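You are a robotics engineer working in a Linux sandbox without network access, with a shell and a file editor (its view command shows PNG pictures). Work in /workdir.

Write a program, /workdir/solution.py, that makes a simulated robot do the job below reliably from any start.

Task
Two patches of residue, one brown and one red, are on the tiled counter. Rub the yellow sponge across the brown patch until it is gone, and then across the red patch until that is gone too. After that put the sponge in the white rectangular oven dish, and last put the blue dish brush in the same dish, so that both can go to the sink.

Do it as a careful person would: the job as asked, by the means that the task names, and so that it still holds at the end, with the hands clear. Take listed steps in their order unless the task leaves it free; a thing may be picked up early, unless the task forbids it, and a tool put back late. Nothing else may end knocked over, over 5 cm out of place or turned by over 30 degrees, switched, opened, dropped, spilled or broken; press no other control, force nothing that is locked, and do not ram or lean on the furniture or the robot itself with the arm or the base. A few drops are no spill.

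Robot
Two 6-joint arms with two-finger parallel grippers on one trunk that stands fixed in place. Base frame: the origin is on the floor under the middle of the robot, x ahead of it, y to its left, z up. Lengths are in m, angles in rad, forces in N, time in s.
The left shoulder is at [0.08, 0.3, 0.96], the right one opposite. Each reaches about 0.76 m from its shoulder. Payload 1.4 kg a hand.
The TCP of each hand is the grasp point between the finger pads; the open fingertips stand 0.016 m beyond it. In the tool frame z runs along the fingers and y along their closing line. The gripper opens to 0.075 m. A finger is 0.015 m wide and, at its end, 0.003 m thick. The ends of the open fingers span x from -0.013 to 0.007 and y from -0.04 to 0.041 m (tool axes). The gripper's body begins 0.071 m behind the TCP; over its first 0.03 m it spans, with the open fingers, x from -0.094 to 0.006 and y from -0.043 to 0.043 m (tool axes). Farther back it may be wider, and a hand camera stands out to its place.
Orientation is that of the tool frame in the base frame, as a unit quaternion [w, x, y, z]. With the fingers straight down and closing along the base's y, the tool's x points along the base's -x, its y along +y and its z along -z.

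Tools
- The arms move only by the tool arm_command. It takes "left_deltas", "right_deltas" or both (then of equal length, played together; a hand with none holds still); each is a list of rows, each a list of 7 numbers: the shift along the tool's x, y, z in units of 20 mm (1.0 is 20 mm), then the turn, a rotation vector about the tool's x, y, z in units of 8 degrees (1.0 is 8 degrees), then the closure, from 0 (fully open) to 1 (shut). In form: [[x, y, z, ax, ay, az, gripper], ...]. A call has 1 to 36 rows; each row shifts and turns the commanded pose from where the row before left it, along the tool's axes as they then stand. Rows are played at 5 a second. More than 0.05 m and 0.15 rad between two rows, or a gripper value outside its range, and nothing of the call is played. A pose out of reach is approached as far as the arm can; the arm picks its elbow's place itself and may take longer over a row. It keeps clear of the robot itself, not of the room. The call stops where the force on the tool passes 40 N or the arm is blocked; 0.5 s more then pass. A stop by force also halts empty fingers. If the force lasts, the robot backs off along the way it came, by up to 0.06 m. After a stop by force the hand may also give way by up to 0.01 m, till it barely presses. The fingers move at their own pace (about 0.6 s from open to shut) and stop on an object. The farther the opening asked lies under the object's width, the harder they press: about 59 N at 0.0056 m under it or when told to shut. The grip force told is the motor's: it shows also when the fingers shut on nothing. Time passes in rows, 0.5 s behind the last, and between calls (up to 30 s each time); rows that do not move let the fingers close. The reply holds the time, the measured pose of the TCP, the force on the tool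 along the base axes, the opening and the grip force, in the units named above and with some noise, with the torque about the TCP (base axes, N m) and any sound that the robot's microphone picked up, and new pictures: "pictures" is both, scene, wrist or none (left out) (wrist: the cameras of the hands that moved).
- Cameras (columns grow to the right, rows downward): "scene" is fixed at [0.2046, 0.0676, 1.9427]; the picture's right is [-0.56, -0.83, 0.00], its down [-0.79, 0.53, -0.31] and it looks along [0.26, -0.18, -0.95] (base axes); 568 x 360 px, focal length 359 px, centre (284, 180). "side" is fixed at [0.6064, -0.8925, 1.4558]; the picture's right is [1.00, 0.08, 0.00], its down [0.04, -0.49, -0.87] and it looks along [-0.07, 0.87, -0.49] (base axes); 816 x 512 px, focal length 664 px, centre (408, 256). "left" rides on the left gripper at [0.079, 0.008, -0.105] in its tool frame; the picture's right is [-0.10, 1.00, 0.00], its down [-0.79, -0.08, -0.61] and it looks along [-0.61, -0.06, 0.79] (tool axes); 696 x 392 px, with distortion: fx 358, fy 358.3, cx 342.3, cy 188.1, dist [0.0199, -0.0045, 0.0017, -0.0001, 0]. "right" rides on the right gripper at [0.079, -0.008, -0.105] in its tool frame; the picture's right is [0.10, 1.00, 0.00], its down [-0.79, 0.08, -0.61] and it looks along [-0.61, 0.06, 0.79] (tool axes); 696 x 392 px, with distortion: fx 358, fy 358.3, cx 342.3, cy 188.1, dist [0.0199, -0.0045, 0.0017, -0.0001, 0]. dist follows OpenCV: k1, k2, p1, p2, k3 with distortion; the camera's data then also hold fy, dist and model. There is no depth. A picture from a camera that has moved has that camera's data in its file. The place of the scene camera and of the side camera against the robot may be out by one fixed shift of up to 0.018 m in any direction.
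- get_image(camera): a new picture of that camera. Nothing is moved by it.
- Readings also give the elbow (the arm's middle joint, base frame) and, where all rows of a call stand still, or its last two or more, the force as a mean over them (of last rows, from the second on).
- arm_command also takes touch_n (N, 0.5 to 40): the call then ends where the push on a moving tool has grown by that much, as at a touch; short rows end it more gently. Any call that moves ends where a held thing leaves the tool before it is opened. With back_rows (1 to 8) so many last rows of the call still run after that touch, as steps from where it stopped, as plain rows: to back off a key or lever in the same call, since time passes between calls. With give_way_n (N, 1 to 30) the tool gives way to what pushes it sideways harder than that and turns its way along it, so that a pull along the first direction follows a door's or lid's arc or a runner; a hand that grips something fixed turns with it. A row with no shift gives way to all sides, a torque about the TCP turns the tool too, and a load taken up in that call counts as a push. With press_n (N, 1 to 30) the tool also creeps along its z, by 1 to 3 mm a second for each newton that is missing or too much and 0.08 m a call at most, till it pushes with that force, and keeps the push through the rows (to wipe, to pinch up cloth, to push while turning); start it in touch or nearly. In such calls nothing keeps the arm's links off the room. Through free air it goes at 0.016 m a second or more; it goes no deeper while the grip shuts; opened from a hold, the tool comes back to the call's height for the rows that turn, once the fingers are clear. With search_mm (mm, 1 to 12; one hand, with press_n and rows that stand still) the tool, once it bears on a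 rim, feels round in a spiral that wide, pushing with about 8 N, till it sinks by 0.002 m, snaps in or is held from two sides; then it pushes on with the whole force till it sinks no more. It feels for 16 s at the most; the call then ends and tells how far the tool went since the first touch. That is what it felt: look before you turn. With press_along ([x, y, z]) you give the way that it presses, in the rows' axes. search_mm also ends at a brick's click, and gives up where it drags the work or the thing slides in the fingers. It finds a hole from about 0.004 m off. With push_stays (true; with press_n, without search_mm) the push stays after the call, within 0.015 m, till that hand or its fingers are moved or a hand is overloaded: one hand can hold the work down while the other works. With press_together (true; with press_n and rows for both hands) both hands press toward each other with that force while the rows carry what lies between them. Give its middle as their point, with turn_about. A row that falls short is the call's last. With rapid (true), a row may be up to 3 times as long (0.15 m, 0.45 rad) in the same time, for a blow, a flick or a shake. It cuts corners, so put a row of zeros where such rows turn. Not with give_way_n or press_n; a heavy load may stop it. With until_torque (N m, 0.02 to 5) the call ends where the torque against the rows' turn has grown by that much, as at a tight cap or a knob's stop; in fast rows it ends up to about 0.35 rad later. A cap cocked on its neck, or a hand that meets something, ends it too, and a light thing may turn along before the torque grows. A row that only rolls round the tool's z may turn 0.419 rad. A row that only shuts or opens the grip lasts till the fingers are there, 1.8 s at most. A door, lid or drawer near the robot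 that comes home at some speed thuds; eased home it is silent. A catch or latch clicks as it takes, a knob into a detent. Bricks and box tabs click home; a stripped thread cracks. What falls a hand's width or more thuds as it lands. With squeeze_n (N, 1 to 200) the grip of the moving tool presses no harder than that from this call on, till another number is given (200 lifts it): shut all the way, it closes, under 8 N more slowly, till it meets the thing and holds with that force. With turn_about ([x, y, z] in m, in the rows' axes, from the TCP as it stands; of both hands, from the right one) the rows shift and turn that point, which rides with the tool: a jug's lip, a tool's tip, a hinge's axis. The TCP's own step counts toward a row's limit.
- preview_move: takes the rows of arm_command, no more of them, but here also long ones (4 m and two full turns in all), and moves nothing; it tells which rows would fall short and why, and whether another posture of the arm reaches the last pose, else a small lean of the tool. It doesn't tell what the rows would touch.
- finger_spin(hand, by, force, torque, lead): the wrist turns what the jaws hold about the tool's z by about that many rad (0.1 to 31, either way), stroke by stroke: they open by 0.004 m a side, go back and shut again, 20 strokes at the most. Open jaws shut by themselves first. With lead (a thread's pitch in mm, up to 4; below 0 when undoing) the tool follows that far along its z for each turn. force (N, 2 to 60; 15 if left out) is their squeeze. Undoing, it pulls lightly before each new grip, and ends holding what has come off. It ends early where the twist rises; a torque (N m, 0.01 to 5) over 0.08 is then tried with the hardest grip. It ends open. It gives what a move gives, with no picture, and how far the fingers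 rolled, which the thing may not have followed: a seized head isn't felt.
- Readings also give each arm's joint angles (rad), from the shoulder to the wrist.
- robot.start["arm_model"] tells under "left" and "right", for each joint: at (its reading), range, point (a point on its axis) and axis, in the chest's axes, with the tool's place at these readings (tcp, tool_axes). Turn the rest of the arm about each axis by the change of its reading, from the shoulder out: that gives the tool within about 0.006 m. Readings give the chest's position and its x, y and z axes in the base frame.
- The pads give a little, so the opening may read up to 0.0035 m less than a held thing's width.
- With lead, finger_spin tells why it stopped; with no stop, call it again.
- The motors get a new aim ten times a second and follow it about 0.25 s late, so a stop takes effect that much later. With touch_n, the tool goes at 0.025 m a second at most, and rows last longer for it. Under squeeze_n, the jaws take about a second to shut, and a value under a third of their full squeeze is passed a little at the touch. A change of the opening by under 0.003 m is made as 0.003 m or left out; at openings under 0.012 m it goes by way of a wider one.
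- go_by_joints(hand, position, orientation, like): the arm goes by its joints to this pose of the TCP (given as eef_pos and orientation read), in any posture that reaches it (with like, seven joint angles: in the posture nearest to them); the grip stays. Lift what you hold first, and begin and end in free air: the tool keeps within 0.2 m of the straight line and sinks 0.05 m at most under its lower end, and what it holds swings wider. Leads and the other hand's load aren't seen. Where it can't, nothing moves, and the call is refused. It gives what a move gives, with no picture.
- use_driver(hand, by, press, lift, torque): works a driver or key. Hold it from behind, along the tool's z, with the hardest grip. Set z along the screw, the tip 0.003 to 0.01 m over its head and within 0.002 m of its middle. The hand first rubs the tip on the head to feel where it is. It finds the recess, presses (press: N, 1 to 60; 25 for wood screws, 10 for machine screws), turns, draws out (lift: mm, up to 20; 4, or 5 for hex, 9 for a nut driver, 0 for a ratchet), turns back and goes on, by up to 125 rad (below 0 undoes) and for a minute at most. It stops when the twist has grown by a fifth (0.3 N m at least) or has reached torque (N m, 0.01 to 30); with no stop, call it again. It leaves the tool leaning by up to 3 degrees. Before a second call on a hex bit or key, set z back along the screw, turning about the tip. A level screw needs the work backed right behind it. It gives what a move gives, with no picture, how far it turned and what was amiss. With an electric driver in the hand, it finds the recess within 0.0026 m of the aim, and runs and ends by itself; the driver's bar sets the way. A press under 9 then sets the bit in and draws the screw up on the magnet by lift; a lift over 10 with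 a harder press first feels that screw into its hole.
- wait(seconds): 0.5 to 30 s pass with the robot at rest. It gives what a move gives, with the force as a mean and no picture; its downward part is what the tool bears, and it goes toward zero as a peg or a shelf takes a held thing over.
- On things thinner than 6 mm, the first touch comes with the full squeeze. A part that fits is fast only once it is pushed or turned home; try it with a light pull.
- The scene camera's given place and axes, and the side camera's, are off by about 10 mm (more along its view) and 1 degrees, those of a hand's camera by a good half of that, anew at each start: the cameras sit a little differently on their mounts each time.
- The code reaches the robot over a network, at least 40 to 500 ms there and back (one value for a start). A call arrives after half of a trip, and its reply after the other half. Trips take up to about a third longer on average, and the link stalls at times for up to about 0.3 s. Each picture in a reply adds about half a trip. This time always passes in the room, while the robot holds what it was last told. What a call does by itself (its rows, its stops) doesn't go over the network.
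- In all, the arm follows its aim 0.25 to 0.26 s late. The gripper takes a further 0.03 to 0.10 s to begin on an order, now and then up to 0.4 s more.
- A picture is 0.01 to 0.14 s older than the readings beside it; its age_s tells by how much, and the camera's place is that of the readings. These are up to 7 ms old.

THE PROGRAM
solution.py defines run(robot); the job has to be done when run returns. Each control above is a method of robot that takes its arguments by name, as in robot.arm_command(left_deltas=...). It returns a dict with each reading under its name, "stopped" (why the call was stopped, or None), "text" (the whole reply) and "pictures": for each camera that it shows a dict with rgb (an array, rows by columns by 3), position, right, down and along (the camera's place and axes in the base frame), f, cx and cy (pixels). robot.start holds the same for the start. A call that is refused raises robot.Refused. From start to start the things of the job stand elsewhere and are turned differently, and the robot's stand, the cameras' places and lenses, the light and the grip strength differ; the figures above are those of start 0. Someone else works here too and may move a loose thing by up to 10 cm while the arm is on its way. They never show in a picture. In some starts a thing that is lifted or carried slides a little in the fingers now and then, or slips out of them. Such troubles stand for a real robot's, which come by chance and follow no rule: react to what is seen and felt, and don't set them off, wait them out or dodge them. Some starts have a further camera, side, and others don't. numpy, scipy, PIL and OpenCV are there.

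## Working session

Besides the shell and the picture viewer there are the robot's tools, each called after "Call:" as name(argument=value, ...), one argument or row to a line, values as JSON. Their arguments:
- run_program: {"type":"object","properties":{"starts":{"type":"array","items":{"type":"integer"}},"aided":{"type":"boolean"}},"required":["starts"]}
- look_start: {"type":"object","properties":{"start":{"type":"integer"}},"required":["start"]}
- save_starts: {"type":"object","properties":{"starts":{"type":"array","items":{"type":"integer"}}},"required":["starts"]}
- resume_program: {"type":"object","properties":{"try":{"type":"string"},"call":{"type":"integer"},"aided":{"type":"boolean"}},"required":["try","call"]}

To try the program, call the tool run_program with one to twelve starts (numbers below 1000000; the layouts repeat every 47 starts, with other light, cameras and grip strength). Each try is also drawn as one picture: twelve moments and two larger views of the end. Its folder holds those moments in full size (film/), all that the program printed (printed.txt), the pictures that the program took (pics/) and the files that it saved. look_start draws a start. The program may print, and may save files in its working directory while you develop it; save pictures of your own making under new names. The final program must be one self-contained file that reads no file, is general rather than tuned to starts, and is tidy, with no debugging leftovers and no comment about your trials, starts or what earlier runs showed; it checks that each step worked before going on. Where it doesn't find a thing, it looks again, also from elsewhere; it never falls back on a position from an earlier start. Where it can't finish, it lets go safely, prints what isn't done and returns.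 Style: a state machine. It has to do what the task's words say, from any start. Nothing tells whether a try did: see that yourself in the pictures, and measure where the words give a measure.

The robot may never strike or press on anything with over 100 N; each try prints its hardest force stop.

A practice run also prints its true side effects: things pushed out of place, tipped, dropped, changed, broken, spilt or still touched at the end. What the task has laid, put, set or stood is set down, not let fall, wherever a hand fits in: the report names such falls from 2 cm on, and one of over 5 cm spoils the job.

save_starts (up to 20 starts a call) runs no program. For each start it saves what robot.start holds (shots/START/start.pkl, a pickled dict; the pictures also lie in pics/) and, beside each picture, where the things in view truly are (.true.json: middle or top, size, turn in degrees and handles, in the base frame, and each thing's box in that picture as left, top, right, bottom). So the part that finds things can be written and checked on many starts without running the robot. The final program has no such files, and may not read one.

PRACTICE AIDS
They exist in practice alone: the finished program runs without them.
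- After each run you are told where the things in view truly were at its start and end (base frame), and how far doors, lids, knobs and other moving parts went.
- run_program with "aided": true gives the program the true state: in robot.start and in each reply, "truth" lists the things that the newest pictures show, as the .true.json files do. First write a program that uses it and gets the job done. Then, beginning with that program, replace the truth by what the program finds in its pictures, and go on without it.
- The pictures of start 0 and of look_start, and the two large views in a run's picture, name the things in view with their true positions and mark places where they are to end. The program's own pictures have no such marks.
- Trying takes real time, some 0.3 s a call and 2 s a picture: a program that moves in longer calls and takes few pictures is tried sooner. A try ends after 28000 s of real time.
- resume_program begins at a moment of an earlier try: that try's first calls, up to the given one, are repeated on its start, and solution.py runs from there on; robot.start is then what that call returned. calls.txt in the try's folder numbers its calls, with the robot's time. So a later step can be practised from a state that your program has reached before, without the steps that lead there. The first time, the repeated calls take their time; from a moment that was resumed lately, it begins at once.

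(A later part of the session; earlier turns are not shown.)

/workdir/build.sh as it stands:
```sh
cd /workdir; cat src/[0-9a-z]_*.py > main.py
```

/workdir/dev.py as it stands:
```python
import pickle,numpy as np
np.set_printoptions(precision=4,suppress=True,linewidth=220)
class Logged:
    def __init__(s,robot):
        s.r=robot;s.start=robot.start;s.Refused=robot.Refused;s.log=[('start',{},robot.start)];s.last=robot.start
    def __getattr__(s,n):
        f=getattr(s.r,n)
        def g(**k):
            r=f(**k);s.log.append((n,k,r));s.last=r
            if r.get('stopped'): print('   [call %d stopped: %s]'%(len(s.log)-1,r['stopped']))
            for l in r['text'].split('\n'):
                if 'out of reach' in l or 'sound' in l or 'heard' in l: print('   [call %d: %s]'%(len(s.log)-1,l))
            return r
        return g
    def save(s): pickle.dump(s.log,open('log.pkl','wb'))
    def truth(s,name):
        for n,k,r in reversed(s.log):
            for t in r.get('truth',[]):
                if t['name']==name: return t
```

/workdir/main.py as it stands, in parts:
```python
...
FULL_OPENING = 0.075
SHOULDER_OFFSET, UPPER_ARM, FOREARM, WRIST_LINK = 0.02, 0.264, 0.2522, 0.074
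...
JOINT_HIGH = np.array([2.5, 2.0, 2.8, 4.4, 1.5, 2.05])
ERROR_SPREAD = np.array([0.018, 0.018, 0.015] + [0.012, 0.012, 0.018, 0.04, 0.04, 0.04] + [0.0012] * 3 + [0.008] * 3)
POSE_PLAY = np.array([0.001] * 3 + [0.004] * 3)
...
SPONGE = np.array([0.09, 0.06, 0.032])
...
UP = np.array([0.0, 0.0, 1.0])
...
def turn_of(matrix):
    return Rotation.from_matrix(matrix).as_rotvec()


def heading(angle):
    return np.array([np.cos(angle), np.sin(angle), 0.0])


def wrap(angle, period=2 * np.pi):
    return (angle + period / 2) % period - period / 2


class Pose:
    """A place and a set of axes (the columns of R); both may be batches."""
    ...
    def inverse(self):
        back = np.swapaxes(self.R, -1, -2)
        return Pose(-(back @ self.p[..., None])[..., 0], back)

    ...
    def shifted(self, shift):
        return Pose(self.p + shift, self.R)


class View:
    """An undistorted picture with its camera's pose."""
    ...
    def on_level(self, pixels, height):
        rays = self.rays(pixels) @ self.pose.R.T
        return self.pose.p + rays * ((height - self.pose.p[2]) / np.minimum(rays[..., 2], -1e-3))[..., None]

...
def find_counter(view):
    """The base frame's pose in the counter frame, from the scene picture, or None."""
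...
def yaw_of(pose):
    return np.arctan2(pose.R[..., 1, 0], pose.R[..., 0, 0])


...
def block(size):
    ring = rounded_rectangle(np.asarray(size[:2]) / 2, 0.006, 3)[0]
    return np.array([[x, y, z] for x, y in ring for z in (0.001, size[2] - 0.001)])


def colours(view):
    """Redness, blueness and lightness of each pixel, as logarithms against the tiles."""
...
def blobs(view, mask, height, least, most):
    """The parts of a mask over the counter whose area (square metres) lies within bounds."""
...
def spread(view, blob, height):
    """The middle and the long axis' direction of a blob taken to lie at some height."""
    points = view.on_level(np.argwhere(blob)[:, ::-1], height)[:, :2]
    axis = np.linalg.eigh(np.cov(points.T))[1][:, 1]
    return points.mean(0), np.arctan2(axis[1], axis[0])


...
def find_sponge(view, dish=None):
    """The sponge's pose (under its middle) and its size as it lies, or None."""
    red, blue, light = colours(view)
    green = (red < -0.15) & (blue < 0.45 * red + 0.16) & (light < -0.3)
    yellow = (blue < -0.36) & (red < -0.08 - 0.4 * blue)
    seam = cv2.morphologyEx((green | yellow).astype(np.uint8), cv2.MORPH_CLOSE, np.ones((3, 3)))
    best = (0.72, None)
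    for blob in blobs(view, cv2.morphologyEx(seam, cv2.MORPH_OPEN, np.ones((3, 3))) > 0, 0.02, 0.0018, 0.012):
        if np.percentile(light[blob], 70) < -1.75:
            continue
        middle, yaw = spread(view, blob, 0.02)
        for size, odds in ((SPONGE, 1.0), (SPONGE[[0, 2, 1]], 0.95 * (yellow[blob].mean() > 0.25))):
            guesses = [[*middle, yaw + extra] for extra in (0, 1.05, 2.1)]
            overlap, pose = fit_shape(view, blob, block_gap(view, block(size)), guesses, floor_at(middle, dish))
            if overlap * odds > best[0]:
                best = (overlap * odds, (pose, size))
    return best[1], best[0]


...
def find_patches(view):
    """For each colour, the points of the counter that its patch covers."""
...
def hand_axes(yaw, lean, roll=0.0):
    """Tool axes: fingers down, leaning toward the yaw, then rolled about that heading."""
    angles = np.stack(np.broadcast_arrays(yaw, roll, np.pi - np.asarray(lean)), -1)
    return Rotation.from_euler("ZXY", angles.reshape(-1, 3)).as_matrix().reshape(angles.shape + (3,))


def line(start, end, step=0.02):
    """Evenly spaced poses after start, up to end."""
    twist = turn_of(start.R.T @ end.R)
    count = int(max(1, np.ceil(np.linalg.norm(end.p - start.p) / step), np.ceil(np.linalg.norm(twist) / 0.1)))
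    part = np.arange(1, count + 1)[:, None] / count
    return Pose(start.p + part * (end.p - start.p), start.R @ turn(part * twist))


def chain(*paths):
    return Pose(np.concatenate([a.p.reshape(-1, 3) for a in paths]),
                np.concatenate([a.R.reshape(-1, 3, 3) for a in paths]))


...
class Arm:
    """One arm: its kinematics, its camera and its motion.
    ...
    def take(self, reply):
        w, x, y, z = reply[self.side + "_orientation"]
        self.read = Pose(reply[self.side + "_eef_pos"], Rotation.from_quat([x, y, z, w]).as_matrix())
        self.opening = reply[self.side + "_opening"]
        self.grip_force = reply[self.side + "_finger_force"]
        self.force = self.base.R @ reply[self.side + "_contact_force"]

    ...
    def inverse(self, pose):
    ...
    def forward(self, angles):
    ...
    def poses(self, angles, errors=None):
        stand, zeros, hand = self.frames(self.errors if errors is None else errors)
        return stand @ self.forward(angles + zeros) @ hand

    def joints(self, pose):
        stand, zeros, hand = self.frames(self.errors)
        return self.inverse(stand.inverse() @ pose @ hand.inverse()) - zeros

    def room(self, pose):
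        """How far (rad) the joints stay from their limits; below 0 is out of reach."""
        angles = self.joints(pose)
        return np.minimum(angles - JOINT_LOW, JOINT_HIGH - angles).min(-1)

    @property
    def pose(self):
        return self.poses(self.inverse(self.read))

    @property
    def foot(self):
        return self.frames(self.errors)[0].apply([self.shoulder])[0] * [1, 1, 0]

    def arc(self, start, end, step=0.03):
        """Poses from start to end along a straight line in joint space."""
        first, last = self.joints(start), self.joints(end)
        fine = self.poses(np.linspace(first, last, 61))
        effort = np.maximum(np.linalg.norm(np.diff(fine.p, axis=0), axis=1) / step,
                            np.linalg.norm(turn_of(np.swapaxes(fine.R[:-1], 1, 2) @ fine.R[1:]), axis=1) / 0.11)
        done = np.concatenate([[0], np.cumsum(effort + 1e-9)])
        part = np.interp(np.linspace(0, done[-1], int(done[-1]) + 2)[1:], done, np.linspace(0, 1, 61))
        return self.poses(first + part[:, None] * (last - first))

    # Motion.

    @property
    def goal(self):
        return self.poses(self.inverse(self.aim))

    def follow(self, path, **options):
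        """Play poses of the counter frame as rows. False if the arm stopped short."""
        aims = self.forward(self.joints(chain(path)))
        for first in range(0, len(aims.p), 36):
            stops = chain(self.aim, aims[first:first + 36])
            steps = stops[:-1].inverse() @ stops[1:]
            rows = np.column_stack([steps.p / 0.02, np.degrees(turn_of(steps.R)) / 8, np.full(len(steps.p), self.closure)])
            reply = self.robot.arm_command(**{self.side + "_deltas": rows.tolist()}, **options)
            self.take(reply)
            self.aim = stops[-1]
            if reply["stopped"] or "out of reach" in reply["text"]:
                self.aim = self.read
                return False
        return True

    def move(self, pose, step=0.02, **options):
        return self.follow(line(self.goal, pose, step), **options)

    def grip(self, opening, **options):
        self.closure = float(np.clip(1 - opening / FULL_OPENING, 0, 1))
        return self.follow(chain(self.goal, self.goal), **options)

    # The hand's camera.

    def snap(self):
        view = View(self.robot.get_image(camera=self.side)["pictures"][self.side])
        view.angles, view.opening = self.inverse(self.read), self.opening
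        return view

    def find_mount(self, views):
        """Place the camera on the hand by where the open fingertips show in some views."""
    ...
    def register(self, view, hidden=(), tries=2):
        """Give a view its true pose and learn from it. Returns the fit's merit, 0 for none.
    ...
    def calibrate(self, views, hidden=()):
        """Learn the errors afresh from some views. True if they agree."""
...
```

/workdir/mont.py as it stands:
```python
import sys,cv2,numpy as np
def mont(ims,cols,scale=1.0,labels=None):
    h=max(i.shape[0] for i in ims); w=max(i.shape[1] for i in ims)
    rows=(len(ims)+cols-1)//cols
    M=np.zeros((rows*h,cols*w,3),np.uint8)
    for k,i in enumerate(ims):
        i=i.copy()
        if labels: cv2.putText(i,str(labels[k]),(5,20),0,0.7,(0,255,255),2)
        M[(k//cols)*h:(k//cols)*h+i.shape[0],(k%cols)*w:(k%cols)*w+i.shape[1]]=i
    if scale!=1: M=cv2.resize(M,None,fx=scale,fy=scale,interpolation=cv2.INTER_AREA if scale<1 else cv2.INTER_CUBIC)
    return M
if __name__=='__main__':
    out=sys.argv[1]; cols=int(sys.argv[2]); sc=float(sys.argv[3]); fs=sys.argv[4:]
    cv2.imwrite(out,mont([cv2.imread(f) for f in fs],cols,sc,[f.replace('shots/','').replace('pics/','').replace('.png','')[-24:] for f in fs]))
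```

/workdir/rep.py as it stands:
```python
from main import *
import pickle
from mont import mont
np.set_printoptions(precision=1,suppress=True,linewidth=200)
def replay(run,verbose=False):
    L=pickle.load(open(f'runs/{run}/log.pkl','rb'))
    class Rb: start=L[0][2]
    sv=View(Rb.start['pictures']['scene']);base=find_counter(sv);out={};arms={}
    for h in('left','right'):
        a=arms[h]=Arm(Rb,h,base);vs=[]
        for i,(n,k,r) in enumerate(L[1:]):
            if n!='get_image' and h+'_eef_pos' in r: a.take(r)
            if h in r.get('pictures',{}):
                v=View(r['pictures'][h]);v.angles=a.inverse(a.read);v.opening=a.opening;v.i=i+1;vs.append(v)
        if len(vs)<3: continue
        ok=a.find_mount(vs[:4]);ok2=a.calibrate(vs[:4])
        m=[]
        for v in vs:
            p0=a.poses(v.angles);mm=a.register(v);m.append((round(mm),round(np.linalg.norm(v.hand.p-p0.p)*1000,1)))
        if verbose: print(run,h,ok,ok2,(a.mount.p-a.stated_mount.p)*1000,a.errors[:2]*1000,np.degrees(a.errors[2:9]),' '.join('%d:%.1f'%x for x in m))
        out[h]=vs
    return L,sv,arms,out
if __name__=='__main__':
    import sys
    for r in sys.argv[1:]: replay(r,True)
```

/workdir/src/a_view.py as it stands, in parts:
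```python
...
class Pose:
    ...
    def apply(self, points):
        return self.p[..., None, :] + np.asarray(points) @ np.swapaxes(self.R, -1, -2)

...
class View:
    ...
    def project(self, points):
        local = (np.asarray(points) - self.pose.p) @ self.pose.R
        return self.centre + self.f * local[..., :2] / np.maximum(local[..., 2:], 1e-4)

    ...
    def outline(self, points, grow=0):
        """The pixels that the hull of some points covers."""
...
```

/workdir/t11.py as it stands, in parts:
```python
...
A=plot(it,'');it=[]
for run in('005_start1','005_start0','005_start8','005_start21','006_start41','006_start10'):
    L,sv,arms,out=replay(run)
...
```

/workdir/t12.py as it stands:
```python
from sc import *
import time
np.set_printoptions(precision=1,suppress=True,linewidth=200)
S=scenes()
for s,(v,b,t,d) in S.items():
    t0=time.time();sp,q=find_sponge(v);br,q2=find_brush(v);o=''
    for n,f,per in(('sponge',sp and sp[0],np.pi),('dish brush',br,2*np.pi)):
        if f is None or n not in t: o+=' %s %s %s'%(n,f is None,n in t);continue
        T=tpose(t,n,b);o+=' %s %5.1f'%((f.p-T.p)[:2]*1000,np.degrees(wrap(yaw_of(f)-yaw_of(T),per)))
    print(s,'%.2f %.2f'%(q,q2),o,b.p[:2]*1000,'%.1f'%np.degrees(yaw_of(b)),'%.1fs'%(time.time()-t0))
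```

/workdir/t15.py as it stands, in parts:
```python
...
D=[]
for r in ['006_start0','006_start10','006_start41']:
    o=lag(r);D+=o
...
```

```bash
cd /workdir && python3 - <<'E'
s=open('src/c_arm.py').read()
s=s.replace('''        aims = self.forward(self.joints(chain(path)))
''','''        angles = self.joints(chain(path))
        travel = np.diff(angles, axis=0, prepend=[self.inverse(self.read)])
        aims = self.forward(angles + JOINT_LAG * np.tanh(travel / 0.004))
''')
s=s.replace('''        return self.follow(line(self.goal, pose, step), **options)''','''        return self.follow(line(self.pose, pose, step), **options)''')
s=s.replace('''self.follow(chain(self.goal, self.goal), **options)''','''self.follow(chain(self.pose, self.pose), **options)''')
open('src/c_arm.py','w').write(s)
s=open('src/0_head.py').read()
s=s.replace('ERROR_SPREAD = np.array([0.018, 0.018, 0.015]','JOINT_LAG = np.array([0.004, 0.009, 0.009, 0.006, 0.008, 0.005])\nERROR_SPREAD = np.array([0.014, 0.014, 0.017]')
open('src/0_head.py','w').write(s)
E
sh build.sh
cat > solution.py <<'E'
import sys; sys.path.insert(0,'/workdir')
from main import *
from dev import *
d=np.radians
def run(robot):
    robot=Logged(robot)
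    try: go(robot)
    finally: robot.save()
def show(a,robot,tag,want=None):
    P=a.pose;t=robot.truth('sponge')
    print(tag,'p',(P.p*1000).round(1),'' if want is None else ((P.p-want.p)*1000).round(1),'F',a.force.round(1),'op',a.opening,a.grip_force,'sp',(np.array(t['centre'])-a.read.p).round(3),'%.3f'%(t['top_z']-.912))
def go(robot):
    sv=View(robot.start['pictures']['scene']);base=find_counter(sv)
    a=Arm(robot,'left',base)
    vs=[]
    for p,y,l in (((0.0,.3,.12),0,12),((0.04,.2,.12),-50,18),((0.04,.36,.13),50,20),((0.08,.25,.12),-10,30)):
        P=Pose(np.array(p)+[0,base.p[1],0],hand_axes(d(y),d(l)))
        a.follow(chain(a.arc(a.pose,P),P));vs.append(a.snap());print(((a.pose.p-P.p)*1000).round(1))
    print(a.find_mount(vs),a.calibrate(vs))
    S=find_sponge(sv)[0][0];c=S.p;yaw=yaw_of(S)
    best=max(((min(.15,a.room(Pose([c[0],c[1],.029],hand_axes(y,l))))-.1*l,y,l) for y in (yaw,yaw+np.pi) for l in d(np.arange(0,40,2.))))
    R=hand_axes(best[1],best[2]);G=Pose([c[0],c[1],.029],R);print(np.degrees(best[1:]))
    pre=G.shifted(-.08*R[:,2])
    a.follow(chain(a.arc(a.pose,pre),pre));v=a.snap();print(a.register(v))
    (S2,_),q=find_sponge(v);print(q,S2.p-S.p,np.degrees(wrap(yaw_of(S2)-yaw,np.pi)))
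    R=hand_axes(best[1]+wrap(yaw_of(S2)-yaw,np.pi),best[2]);G=Pose(S2.p+.029*UP,R)
    for h in (.03,.025,0): a.move(G.shifted(h*UP),.01);show(a,robot,'above',G.shifted(h*UP))
    for o in (.05,.04,.03,.02):
        a.grip(o,pictures='both');show(a,robot,'grip')
    robot.get_image(camera='side')
    a.move(G.shifted(.04*UP),pictures='both');robot.get_image(camera='side');show(a,robot,'up')
    b=min(find_patches(sv)['brown'],key=lambda p:p[:,0].mean()).mean(0)
    H=Pose([b[0],b[1],.06],R);print(a.room(H));a.move(H,pictures='both');show(a,robot,'over',H)
    along=heading(best[1])
    for n in range(4):
        g=Pose([b[0],b[1],.029-.004-.004*n],R)
        a.move(g,.008,pictures='wrist');show(a,robot,'down',g)
        path=chain(line(g,g.shifted(.03*along),.012),line(g.shifted(.03*along),g.shifted(-.03*along),.012))
        a.follow(path,pictures='both');robot.get_image(camera='side');show(a,robot,'wiped',path[-1])
        a.move(Pose([b[0],b[1]+.1,.09],R),pictures='both');robot.get_image(camera='side');show(a,robot,'away')
        a.move(H)
E
```

```text
(no output)
```

Call:
run_program(
  starts=[0],
  aided=true,
)

```text
start 0: the program ran to its end; ended at 63 s after 45 calls; force stops 0; side effects: none; picture: runs/009_start0/film.png
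truly, at the start (base frame, m): sponge middle [0.531, 0.105, 0.928]; oven dish middle [0.607, -0.146, 0.942], turned -165.0 degrees; dish brush middle [0.604, -0.37, 0.932], turned -10.0 degrees; left front burner knob middle [0.364, -0.645, 0.832], turned to 128.0 degrees (shut 0.0, open 170.0); left rear burner knob middle [0.364, -0.755, 0.832], turned to 128.0 degrees (shut 0.0, open 170.0); glass pot lid middle [0.48, 0.65, 0.949], turned -90.0 degrees; top drawer middle [0.578, -0.335, 0.78], slid to 0.0 (shut 0.0, open 0.475); raw poblano pepper middle [0.739, 0.242, 0.941], turned 11.0 degrees
truly, at the end (base frame, m): sponge middle [0.53, 0.101, 0.928]; oven dish middle [0.607, -0.146, 0.942], turned -165.0 degrees; dish brush middle [0.604, -0.37, 0.932], turned -10.0 degrees; left front burner knob middle [0.364, -0.645, 0.832], turned to 128.0 degrees (shut 0.0, open 170.0); raw poblano pepper middle [0.755, 0.189, 0.942], turned -170.0 degrees; dinner plate middle [0.745, 0.215, 0.924], turned -90.0 degrees; raw poblano pepper middle [0.739, 0.242, 0.941], turned 11.0 degrees; left rear burner knob middle [0.364, -0.755, 0.832], turned to 128.0 degrees (shut 0.0, open 170.0); top drawer middle [0.578, -0.335, 0.78], slid to 0.0 (shut 0.0, open 0.475)
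truly, parts that move: left front burner knob turns from 0 (shut) to 170 (open) degrees: 128 at the start, 128 to 128 on the way, 128 at the end; left rear burner knob turns from 0 (shut) to 170 (open) degrees: 128 at the start, 128 to 128 on the way, 128 at the end; top drawer slides from 0 (shut) to 475 (open) mm: 0 at the start, 0 to 0 on the way, 0 at the end; kitchen scale tare button slides from 0 (shut) to 2 (open) mm: -0 at the start, -0 to -0 on the way, -0 at the end; right pan cupboard door turns from 0 (shut) to 108 (open) degrees: 0 at the start, 0 to 0 on the way, 0 at the end
.4  1.7 -1.8]
True True
[280.3739  24.    ]
   [call 9: left hand out of reach, approached as far as the arm can: row 10 (row 10: joint 4 at its end (1 is at the shoulder); short by 0.007 m and 0.052 rad)]
354.35419574776404
0.8646723646723646 [-0.0043  0.0167  0.    ] 2.9573891197749442
above p [132.  185.1  58.6] [-14.9   1.3  -0.4] F [-13.5   3.7  -4.6] op 0.075 0.1 sp [ 0.018 -0.017 -0.047] 0.032
above p [132.9 186.5  49.2] [-14.1   2.7  -4.8] F [-10.3   2.8  -3.7] op 0.075 0.1 sp [ 0.018 -0.018 -0.037] 0.035
above p [134.5 185.5  37. ] [-12.4   1.7   8. ] F [ 6.2 -0.3  6.4] op 0.075 0.1 sp [ 0.019 -0.018 -0.023] 0.040
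grip p [129.5 186.5  40.3]  F [ 6.8 -1.1  3.5] op 0.0501 0.9 sp [ 0.013 -0.02  -0.029] 0.034
grip p [122.9 188.3  42.8]  F [ 6.3 -1.   2.7] op 0.0381 2.6 sp [ 0.013 -0.02  -0.03 ] 0.035
grip p [116.6 188.8  44.4]  F [ 5.8 -1.6  3.1] op 0.0293 2.5 sp [ 0.016 -0.02  -0.031] 0.037
grip p [107.3 189.9  44.3]  F [ 6.2 -1.   2.1] op 0.0196 2.0 sp [ 0.021 -0.019 -0.03 ] 0.037
up p [139.9 182.4  67.7]  F [-12.1   3.6  -5.1] op 0.0193 0.4 sp [ 0.018 -0.018 -0.045] 0.055
0.4714182821171409
over p [ 20.2 165.4  60. ] [-17.3   2.7  -0. ] F [ 5.2 -1.   1.6] op 0.0193 0.0 sp [ 0.13  -0.    -0.047] 0.032
down p [ 19.6 167.4  26.8] [-17.8   4.7   1.8] F [-0.2 -0.9  2.9] op 0.0193 0.1 sp [ 0.131 -0.002 -0.014] 0.032
wiped p [ 13.6 195.4  27.1] [-18.4   3.2   2.1] F [ 3.5 -1.9  0.4] op 0.0193 0.1 sp [ 0.137 -0.03  -0.014] 0.032
away p [ 24.1 265.1  95.1]  F [-5.7 -1.4 -2.7] op 0.0193 0.1 sp [ 0.125 -0.101 -0.082] 0.032
down p [ 17.8 166.2  23.2] [-19.6   3.5   2.2] F [ 4.  -1.7  2. ] op 0.0193 0.1 sp [ 0.133 -0.001 -0.011] 0.032
wiped p [ 12.2 195.9  22.5] [-19.8   3.6   1.5] F [ 5.3 -2.2  0.9] op 0.0193 0.1 sp [ 0.138 -0.031 -0.01 ] 0.032
away p [ 21.6 263.9  94.5]  F [-6.  -0.5 -2.9] op 0.0193 0.1 sp [ 0.128 -0.1   -0.082] 0.032
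down p [ 18.2 166.9  19.8] [-19.2   4.2   2.8] F [-0.1 -0.3  2. ] op 0.0193 0.1 sp [ 0.132 -0.002 -0.007] 0.032
wiped p [ 12.2 196.5  18.6] [-19.8   4.2   1.6] F [ 4.4 -2.   0.7] op 0.0193 0.1 sp [ 0.138 -0.032 -0.006] 0.032
away p [ 23.  264.4  92.5]  F [-0.2 -1.4 -1.1] op 0.0193 0.0 sp [ 0.126 -0.1   -0.079] 0.032
down p [ 15.8 167.7  17.4] [-21.6   5.    4.4] F [ 0.4 -0.3  5.4] op 0.0192 0.1 sp [ 0.135 -0.003 -0.005] 0.032
wiped p [ 15.2 189.4  18.2] [-16.8  -2.8   5.2] F [ 6.  -3.1  2.4] op 0.0193 0.0 sp [ 0.135 -0.024 -0.006] 0.032
away p [ 22.9 264.2  93.5]  F [-4.4 -0.1 -2.1] op 0.0193 0.1 sp [ 0.127 -0.1   -0.08 ] 0.032
```

```bash
cd /workdir && cat > t16.py <<'E'
from rep import *
np.set_printoptions(precision=1,suppress=True,linewidth=200)
L,sv,arms,out=replay('009_start0',True)
S=find_sponge(sv)[0][0]
ims=[]
for v in out['left'][:6]:
    f,q=find_sponge(v);im=v.rgb[...,::-1].copy()
    red,blue,light=colours(v)
    green = (red < -0.15) & (blue < 0.45 * red + 0.16) & (light < -0.3)
    yellow = (blue < -0.36) & (red < -0.08 - 0.4 * blue)
    im[green]=(0,255,0);im[yellow]=(0,255,255);im[~v.usable]//=3
    im=cv2.addWeighted(im,.5,v.rgb[...,::-1],.9,0)
    for P,c in((S,(255,0,0)),(f and f[0],(0,0,255))):
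        if P: cv2.polylines(im,[cv2.convexHull(v.project(P.apply(block(SPONGE))).round().astype(np.int32))],True,c)
    print(q,f and (f[0].p-S.p)*1000);ims.append(im)
cv2.imwrite('v/a.png',mont(ims,2,1))
E
python3 t16.py
```

```text
009_start0 left True True [-10.    1.9   6.3] [-4.  -7.3] [ 0.2  0.   0.7 -0.6 -1.6  2.   2.9] 604:0.4 311:0.6 707:0.5 541:0.6 359:3.7 335:0.7 390:0.3 385:0.6 357:0.1 292:3.0 201:0.6 70:1.1 62:1.2 251:1.6 80:0.2 58:0.6 259:1.4 63:0.7 44:0.3 264:1.2 67:0.5 53:0.5 267:1.1
0.72 None
0.877147319104633 [-2.3  2.   0. ]
0.72 None
0.7688540646425074 [ 8.6 17.2  0. ]
0.8661267270128633 [-4.1 17.1  0. ]
0.7738396624472574 [-6.3  3.1  0. ]
```

View /workdir/v/a.png

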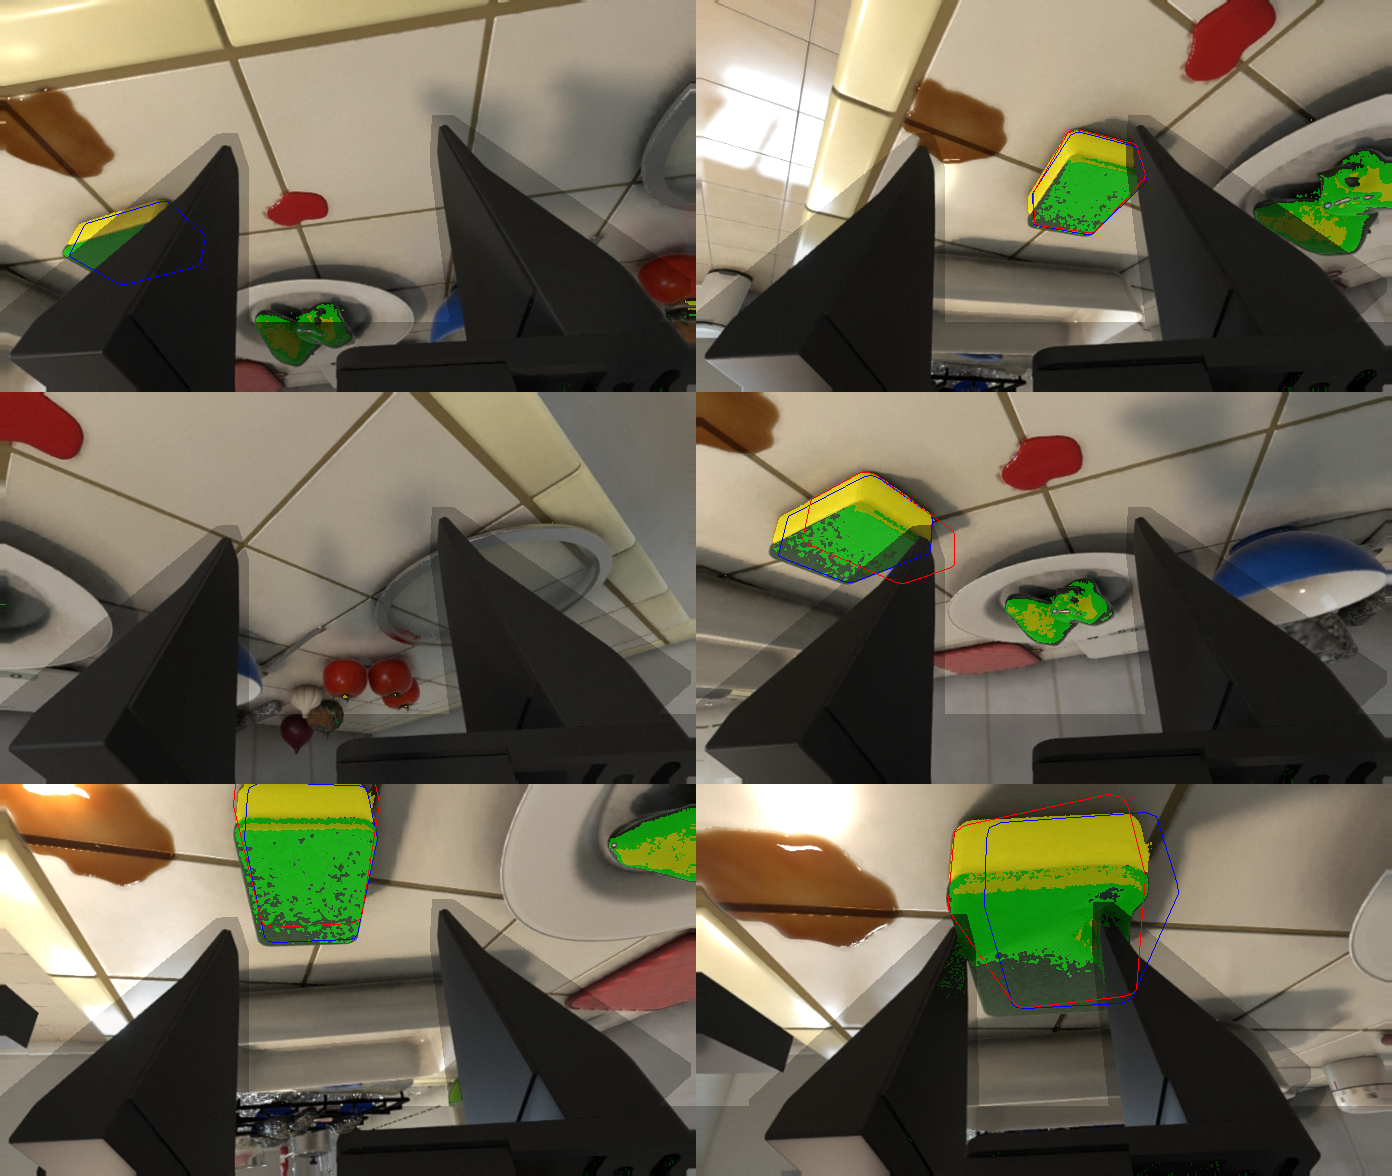

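```bash
cd /workdir && cat > t17.py <<'E'
from rep import *
ims=[]
for run,idx in(('009_start0',(3,4,5)),('005_start1',None),('005_start21',None),('005_start8',None),('006_start41',None),('006_start10',None)):
    L,sv,arms,out=replay(run)
    S=find_sponge(sv)[0][0];n=0
    for i,v in enumerate(out['left']):
        if idx and i not in idx: continue
        o=v.outline(S.apply(block(SPONGE)))
        if (o&v.usable).sum()<6000 or (o&v.usable).sum()<.8*o.sum(): continue
        red,blue,light=colours(v)
        r,c=np.argwhere(o).mean(0).astype(int);r=np.clip(r,130,392-130);c=np.clip(c,150,696-150)
        w=(slice(r-130,r+130),slice(c-150,c+150))
        g=cv2.GaussianBlur(-(red+blue)/2,(0,0),1.2)
        lev=np.digitize(g,[0.0,.03,.06,.09,.13,.2]);pal=np.array([[0,0,0],[120,0,0],[255,0,0],[255,255,0],[0,255,0],[0,255,255],[255,255,255]],np.uint8)
        lev2=np.digitize(light,[-1.5,-1.1,-.8,-.6,-.4,-.2])
        ims+=[v.rgb[w][...,::-1],pal[lev][w],pal[lev2][w]];n+=1
        if n>=2: break
cv2.imwrite('v/a.png',mont(ims,6,.8))
E
python3 t17.py
```

```text
(no output)
```

View /workdir/v/a.png

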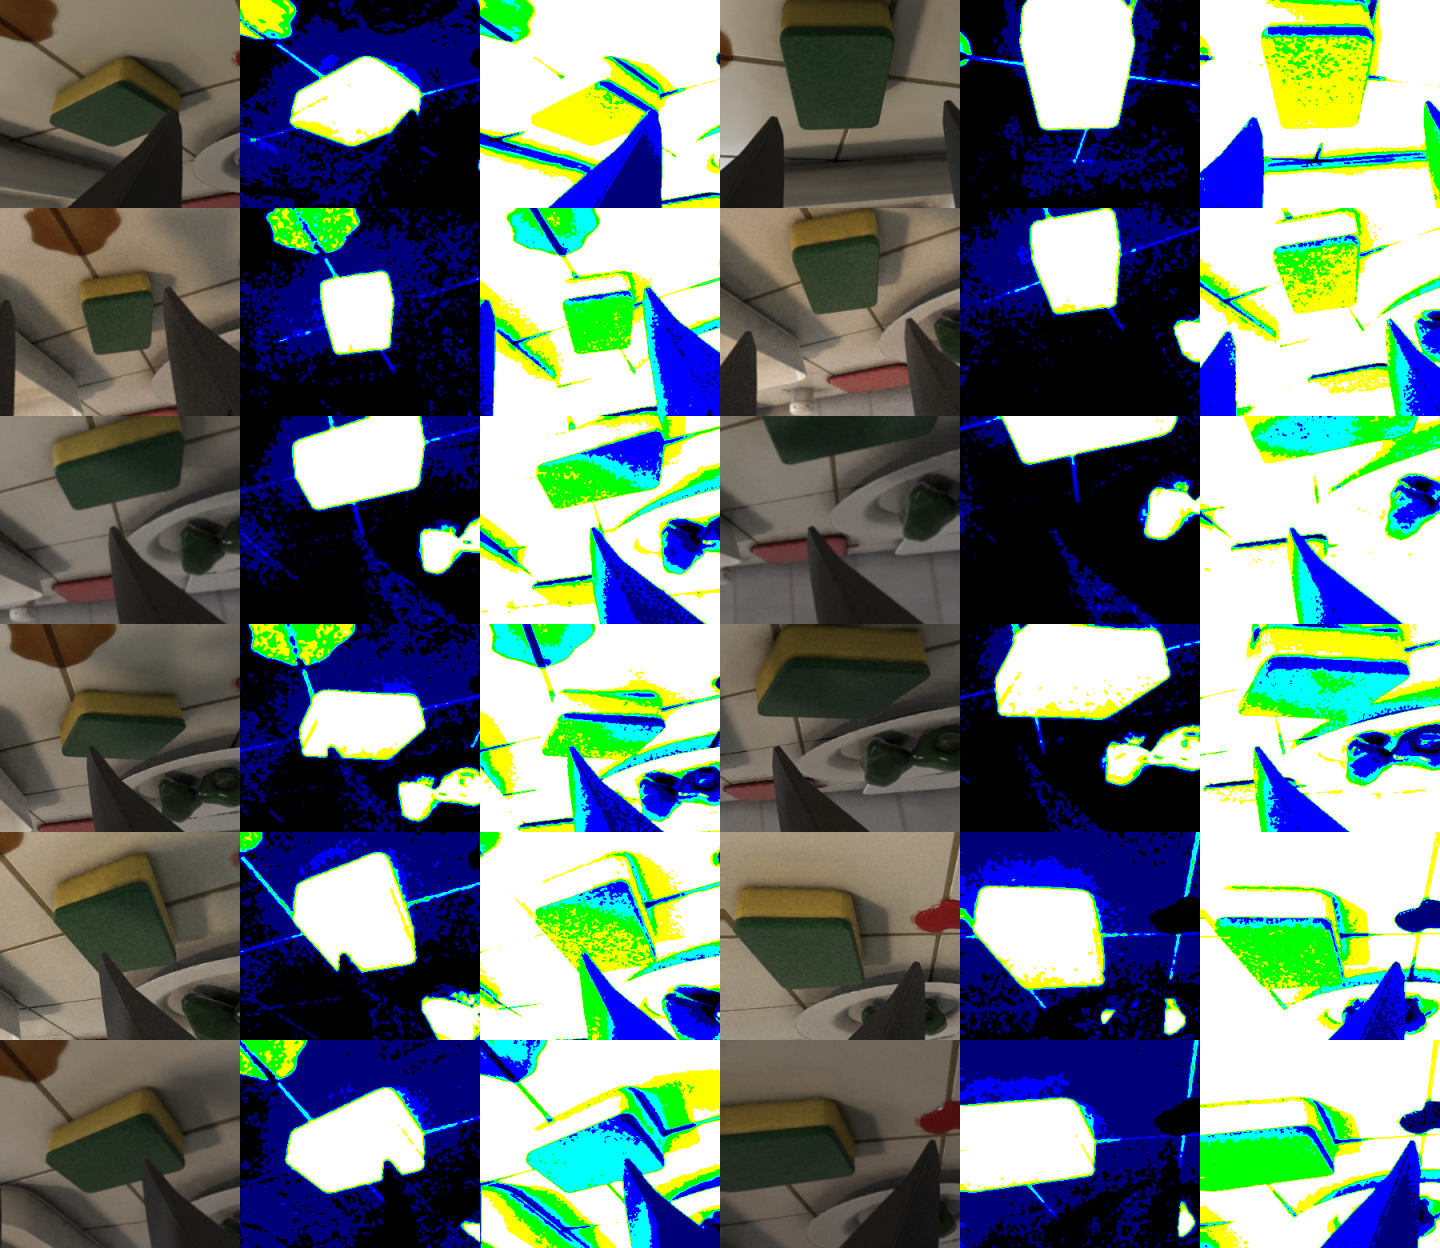

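```bash
cd /workdir && python3 - <<'E'
s=open('src/b_find.py').read()
a=s.index('    green = (red < -0.15)');b=s.index('        middle, yaw = spread(view, blob, 0.02)\n        for size')
s=s[:a]+'''    on_trim = view.on_level(np.moveaxis(np.indices(red.shape)[::-1], 0, -1), 0.0)[..., 0] < 0.005
    mask = (-(red + blue) / 2 > np.where(on_trim, 0.2, 0.12)) & (red < 0.02 - 0.35 * blue)
    mask = cv2.morphologyEx(mask.astype(np.uint8), cv2.MORPH_CLOSE, np.ones((3, 3)))
    yellow = (blue < -0.36) & (red > -0.08)
    best = (0.72, None)
    for blob in blobs(view, cv2.morphologyEx(mask, cv2.MORPH_OPEN, np.ones((5, 5))) > 0, 0.02, 0.0015, 0.012):
'''+s[b:]
open('src/b_find.py','w').write(s)
s=open('src/c_arm.py').read()
a=s.index('    def arc(self');b=s.index("    # The hand's camera.")
s=s[:a]+'''    @property
    def angles(self):
        return self.inverse(self.read)

    def raised(self, angles, height):
        """The same posture, lifted by about some height at the shoulder alone."""
        out = np.linalg.norm((self.forward(angles).p - self.shoulder)[..., :2], axis=-1)
        return angles - (height / (out - SHOULDER_OFFSET))[..., None] * np.eye(6)[1]

    def arc(self, first, last, step=0.03):
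        """Postures after the first, up to the last, on a straight line in joint space."""
        fine = self.poses(np.linspace(first, last, 41))
        effort = np.maximum(np.linalg.norm(np.diff(fine.p, axis=0), axis=1) / step,
                            np.linalg.norm(turn_of(np.swapaxes(fine.R[:-1], 1, 2) @ fine.R[1:]), axis=1) / 0.1)
        done = np.concatenate([[0], np.cumsum(effort + 1e-9)])
        part = np.interp(np.linspace(0, done[-1], int(done[-1]) + 2)[1:], done, np.linspace(0, 1, 41))
        return first + part[:, None] * (last - first)

    # Motion.

    def follow(self, path, **options):
        """Play postures as rows, leading each joint by its friction. False if the arm stopped short."""
        travel = np.diff(path, axis=0, prepend=[self.angles])
        aims = self.forward(path + JOINT_LAG * np.tanh(travel / 0.004))
        for first in range(0, len(aims.p), 36):
            stops = chain(self.aim, aims[first:first + 36])
            steps = stops[:-1].inverse() @ stops[1:]
            rows = np.column_stack([steps.p / 0.02, np.degrees(turn_of(steps.R)) / 8, np.full(len(steps.p), self.closure)])
            reply = self.robot.arm_command(**{self.side + "_deltas": rows.tolist()}, **options)
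            self.take(reply)
            self.aim = stops[-1]
            if reply["stopped"] or "out of reach" in reply["text"]:
                self.aim = self.read
                return False
        return True

    def move(self, angles, step=0.03, **options):
        return self.follow(self.arc(self.angles, angles, step), **options)

    def grip(self, opening, **options):
        self.closure = float(np.clip(1 - opening / FULL_OPENING, 0, 1))
        self.take(self.robot.arm_command(**{self.side + "_deltas": [[0.0] * 6 + [self.closure]] * 3}, **options))

'''+s[b:]
open('src/c_arm.py','w').write(s)
E
sh build.sh; python3 t12.py | awk '{print $1,$2}' | sort -k2 | head -3
cat > solution.py <<'E'
import sys; sys.path.insert(0,'/workdir')
from main import *
from dev import *
d=np.radians
def run(robot):
    robot=Logged(robot)
    try: go(robot)
    finally: robot.save()
def show(a,robot,tag,want=None):
    P=a.pose;t=robot.truth('sponge')
    print(tag,'p',(P.p*1000).round(1),'' if want is None else ((P.p-want.p)*1000).round(1),'F',a.force.round(1),'op',a.opening,a.grip_force,'sp',(np.array(t['centre'])-a.read.p).round(3),'%.3f'%(t['top_z']-.912))
def go(robot):
    sv=View(robot.start['pictures']['scene']);base=find_counter(sv)
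    a=Arm(robot,'left',base)
    vs=[]
    for p,y,l in (((0.0,.3,.12),0,12),((0.04,.2,.12),-50,18),((0.04,.36,.13),50,20),((0.08,.25,.12),-10,30)):
        P=Pose(np.array(p)+[0,base.p[1],0],hand_axes(d(y),d(l)))
        a.move(a.joints(P));vs.append(a.snap());print(((a.pose.p-P.p)*1000).round(1))
    print(a.find_mount(vs),a.calibrate(vs))
    S=find_sponge(sv)[0][0];c=S.p;yaw=yaw_of(S)
    best=max(((min(.15,a.room(Pose([c[0],c[1],.029],hand_axes(y,l))))-.1*l,y,l) for y in (yaw,yaw+np.pi) for l in d(np.arange(0,40,2.))))
    R=hand_axes(best[1],best[2]);G=Pose([c[0],c[1],.029],R);print(np.degrees(best[1:]))
    a.move(a.raised(a.joints(G),.09));a.move(a.raised(a.joints(G),.04));v=a.snap();print(a.register(v))
    (S2,_),q=find_sponge(v);print(q,S2.p-S.p,np.degrees(wrap(yaw_of(S2)-yaw,np.pi)))
    R=hand_axes(best[1]+wrap(yaw_of(S2)-yaw,np.pi),best[2]);G=Pose(S2.p+.029*UP,R)
    for h in (.03,.025,0): q=a.raised(a.joints(G),h);a.move(q,.01);show(a,robot,'above',a.poses(q))
    for o in (.05,.04,.03,.02):
        a.grip(o,pictures='both');show(a,robot,'grip')
    robot.get_image(camera='side')
    a.move(a.raised(a.angles,.04),pictures='both');robot.get_image(camera='side');show(a,robot,'up')
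    b=min(find_patches(sv)['brown'],key=lambda p:p[:,0].mean()).mean(0)
    H=Pose([b[0],b[1],.06],R);print(a.room(H));a.move(a.joints(H),pictures='both');show(a,robot,'over',H)
    along=heading(best[1])
    for n in range(4):
        g=Pose([b[0],b[1],.029-.003-.004*n],R)
        a.move(a.joints(g),.008,pictures='wrist');show(a,robot,'down',g)
        path=chain(line(g,g.shifted(.03*along),.012),line(g.shifted(.03*along),g.shifted(-.03*along),.012))
        a.follow(a.joints(path),pictures='both');robot.get_image(camera='side');show(a,robot,'wiped',path[-1])
        a.move(a.raised(a.angles,.04))
        a.move(a.joints(Pose([b[0],b[1]+.1,.09],R)),pictures='both');robot.get_image(camera='side');show(a,robot,'away')
        a.move(a.joints(H))
    r=robot.last;t0=r['time_s']
    r=robot.go_by_joints(hand='left',position=r['left_eef_pos'],orientation=r['left_orientation'],like=r['left_joint angles']);print(r['time_s']-t0,np.array(r['left_eef_pos'])-a.read.p)
    a.aim=a.read;a.take(r)
    for k in (.05,-.05): P=H.shifted([0,k,.02]);a.move(a.joints(P));show(a,robot,'after',P)
E
```

```text
36 0.86
17 0.87
108 0.88
```

Call:
run_program(
  starts=[0],
  aided=true,
)

```text
start 0: the program crashed; ended at 62 s after 47 calls; force stops 0; side effects: sponge is still touched; picture: runs/010_start0/film.png
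truly, at the start (base frame, m): sponge middle [0.531, 0.105, 0.928]; oven dish middle [0.607, -0.146, 0.942], turned -165.0 degrees; dish brush middle [0.604, -0.37, 0.932], turned -10.0 degrees; left front burner knob middle [0.364, -0.645, 0.832], turned to 128.0 degrees (shut 0.0, open 170.0); left rear burner knob middle [0.364, -0.755, 0.832], turned to 128.0 degrees (shut 0.0, open 170.0); glass pot lid middle [0.48, 0.65, 0.949], turned -90.0 degrees; top drawer middle [0.578, -0.335, 0.78], slid to 0.0 (shut 0.0, open 0.475); raw poblano pepper middle [0.739, 0.242, 0.941], turned 11.0 degrees
truly, at the end (base frame, m): sponge middle [0.438, 0.11, 0.928]; oven dish middle [0.607, -0.146, 0.942], turned -165.0 degrees; dish brush middle [0.604, -0.37, 0.932], turned -10.0 degrees; left front burner knob middle [0.364, -0.645, 0.832], turned to 128.0 degrees (shut 0.0, open 170.0); dinner plate middle [0.745, 0.215, 0.924], turned -90.0 degrees; raw poblano pepper middle [0.755, 0.189, 0.942], turned -170.0 degrees; raw poblano pepper middle [0.739, 0.242, 0.941], turned 11.0 degrees; left rear burner knob middle [0.364, -0.755, 0.832], turned to 128.0 degrees (shut 0.0, open 170.0); right pan cupboard door middle [0.379, 0.135, 0.51], turned to 0.0 degrees (shut 0.0, open 108.0); top drawer middle [0.578, -0.335, 0.78], slid to 0.0 (shut 0.0, open 0.475)
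truly, parts that move: left front burner knob turns from 0 (shut) to 170 (open) degrees: 128 at the start, 128 to 128 on the way, 128 at the end; left rear burner knob turns from 0 (shut) to 170 (open) degrees: 128 at the start, 128 to 128 on the way, 128 at the end; top drawer slides from 0 (shut) to 475 (open) mm: 0 at the start, 0 to 0 on the way, 0 at the end; kitchen scale tare button slides from 0 (shut) to 2 (open) mm: -0 at the start, -0 to -0 on the way, -0 at the end; right pan cupboard door turns from 0 (shut) to 108 (open) degrees: 0 at the start, 0 to 0 on the way, 0 at the end
he measured one]
over p [ 39.1 166.   63.9] [1.7 3.3 3.9] F [ 0.3  0.1 -0.2] op 0.0207 5.9 sp [ 0.005  0.008 -0.031] 0.064
down p [ 38.6 164.2  37.8] [ 1.1  1.5 11.8] F [0.8 0.7 8.4] op 0.0208 7.4 sp [ 0.006  0.009 -0.024] 0.041
wiped p [ 39.3 177.2  39.8] [  7.5 -14.9  13.8] F [ 5.  -4.3  5.1] op 0.0208 7.5 sp [ 0.007  0.001 -0.026] 0.040
   [call 26 stopped: stopped in row 2 (left hand): the held thing left the tool; the commanded pose is now the measured one]
away p [ 36.9 263.4  91.5]  F [-1.6 -1.7  0. ] op 0.0199 2.2 sp [ 0.011  0.007 -0.036] 0.091
down p [ 34.  161.3  33.6] [-3.4 -1.4 11.6] F [ 1.9 -0.2  7.4] op 0.0199 1.4 sp [ 0.016  0.011 -0.021] 0.035
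wiped p [ 37.6 178.   35.1] [  5.8 -14.1  13.1] F [ 5.6 -3.7  5.4] op 0.0199 1.9 sp [ 0.02   0.001 -0.023] 0.036
away p [ 37.1 262.8  89.1]  F [ 1.5 -1.6  1.2] op 0.0199 2.8 sp [ 0.011  0.006 -0.036] 0.088
down p [ 34.9 160.8  31.5] [-2.5 -1.9 13.5] F [ 2.4 -1.  10. ] op 0.0198 1.2 sp [ 0.016  0.011 -0.019] 0.036
wiped p [ 37.  174.6  34.5] [  5.3 -17.5  16.5] F [ 2.9 -4.8  6.8] op 0.0199 1.8 sp [ 0.02   0.001 -0.023] 0.035
away p [ 37.  261.8  88.4]  F [-6.6  0.4 -3.9] op 0.0199 1.1 sp [ 0.011  0.005 -0.038] 0.086
down p [ 36.4 160.5  30.7] [-1.  -2.2 16.7] F [1.6 0.4 9.7] op 0.0196 1.2 sp [ 0.018  0.013 -0.019] 0.036
wiped p [ 39.  170.7  34.4] [  7.3 -21.5  20.4] F [ 2.8 -4.1  6.3] op 0.0198 1.1 sp [ 0.019  0.003 -0.023] 0.035
Traceback (most recent call last):
  File "solution.py", line 7, in run
    try: go(robot)
         ~~^^^^^^^
  File "solution.py", line 39, in go
    a.move(a.raised(a.angles,.04))
    ~~~~~~^^^^^^^^^^^^^^^^^^^^^^^^
  File "/workdir/main.py", line 602, in move
    return self.follow(self.arc(self.angles, angles, step), **options)
           ~~~~~~~~~~~^^^^^^^^^^^^^^^^^^^^^^^^^^^^^^^^^^^^^^^^^^^^^^^^
  File "/workdir/main.py", line 593, in follow
    reply = self.robot.arm_command(**{self.side + "_deltas": rows.tolist()}, **options)
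  File "/workdir/dev.py", line 9, in g
    r=f(**k);s.log.append((n,k,r));s.last=r
Refused: row 1 steps farther than a row can; nothing moved
```

```bash
cd /workdir && head -20 runs/010_start0/printed.txt | cut -c1-170; cd runs/010_start0/pics; python3 - <<'E'
import sys;sys.path.insert(0,'/workdir')
from mont import *
import glob
fs=sorted(glob.glob('*left.png'));print(fs)
fs=[fs[i] for i in (5,6,7,9,10,13,14,17,20)]
ims=[cv2.imread(f) for f in fs]
sd=sorted(glob.glob('*side.png'));sd=[sd[i] for i in (1,2,3,4,6,8)]
ims+= [cv2.resize(cv2.imread(f)[160:300,240:488],(696,392)) for f in sd]
cv2.imwrite('/workdir/v/a.png',mont(ims,3,.66,fs+sd))
E
```

```text
[ 1.  -0.5  1.7]
[-0.9 -1.  -0.1]
[ 0.9  0.8 -3.2]
[-0.9 -0.  -1.5]
True True
[280.881  24.   ]
390.05756051857315
0.9256535947712419 [-0.0015 -0.0031  0.    ] 2.149173600301382
above p [150.4 163.7  61.2] [1.9 0.6 2.6] F [-12.3   3.9  -5.4] op 0.075 0.0 sp [-0.     0.004 -0.05 ] 0.032
above p [147.1 164.3  51.8] [-1.5  1.3 -1.8] F [-11.6   4.4  -4.6] op 0.075 0.2 sp [ 0.003  0.003 -0.04 ] 0.032
above p [149.7 163.2  31.3] [1.4 0.  2.3] F [ 3.7 -0.1  1.8] op 0.075 0.1 sp [ 0.     0.004 -0.02 ] 0.032
grip p [150.1 163.1  31.2]  F [ 2.8 -0.1  3.4] op 0.0496 4.4 sp [ 0.001  0.004 -0.019] 0.033
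grip p [150.4 162.8  31.1]  F [ 6.5 -2.   5.1] op 0.0408 5.9 sp [ 0.001  0.005 -0.018] 0.033
   [call 17 stopped: stopped in row 2 (left hand): the held thing left the tool; the commanded pose is now the measured one]
grip p [150.6 163.6  35.3]  F [0.8 0.2 0.7] op 0.0298 9.1 sp [ 0.001  0.004 -0.022] 0.036
grip p [150.5 163.3  39.5]  F [ 0.2 -0.   1.2] op 0.0213 15.9 sp [ 0.001  0.003 -0.024] 0.040
up p [151.  164.8  81.1]  F [ 0.5  0.3 -0.6] op 0.0211 15.1 sp [ 0.003  0.002 -0.026] 0.082
0.47018584320441104
   [call 22 stopped: stopped in row 4 (left hand): the held thing left the tool; the commanded pose is now the measured one]
over p [ 39.1 166.   63.9] [1.7 3.3 3.9] F [ 0.3  0.1 -0.2] op 0.0207 5.9 sp [ 0.005  0.008 -0.031] 0.064
['000_left.png', '002_left.png', '004_left.png', '007_left.png', '009_left.png', '013_left.png', '017_left.png', '018_left.png', '019_left.png', '020_left.png', '022_left.png', '024_left.png', '025_left.png', '026_left.png', '029_left.png', '032_left.png', '033_left.png', '036_left.png', '039_left.png', '040_left.png', '043_left.png', '046_left.png', '047_left.png']
```

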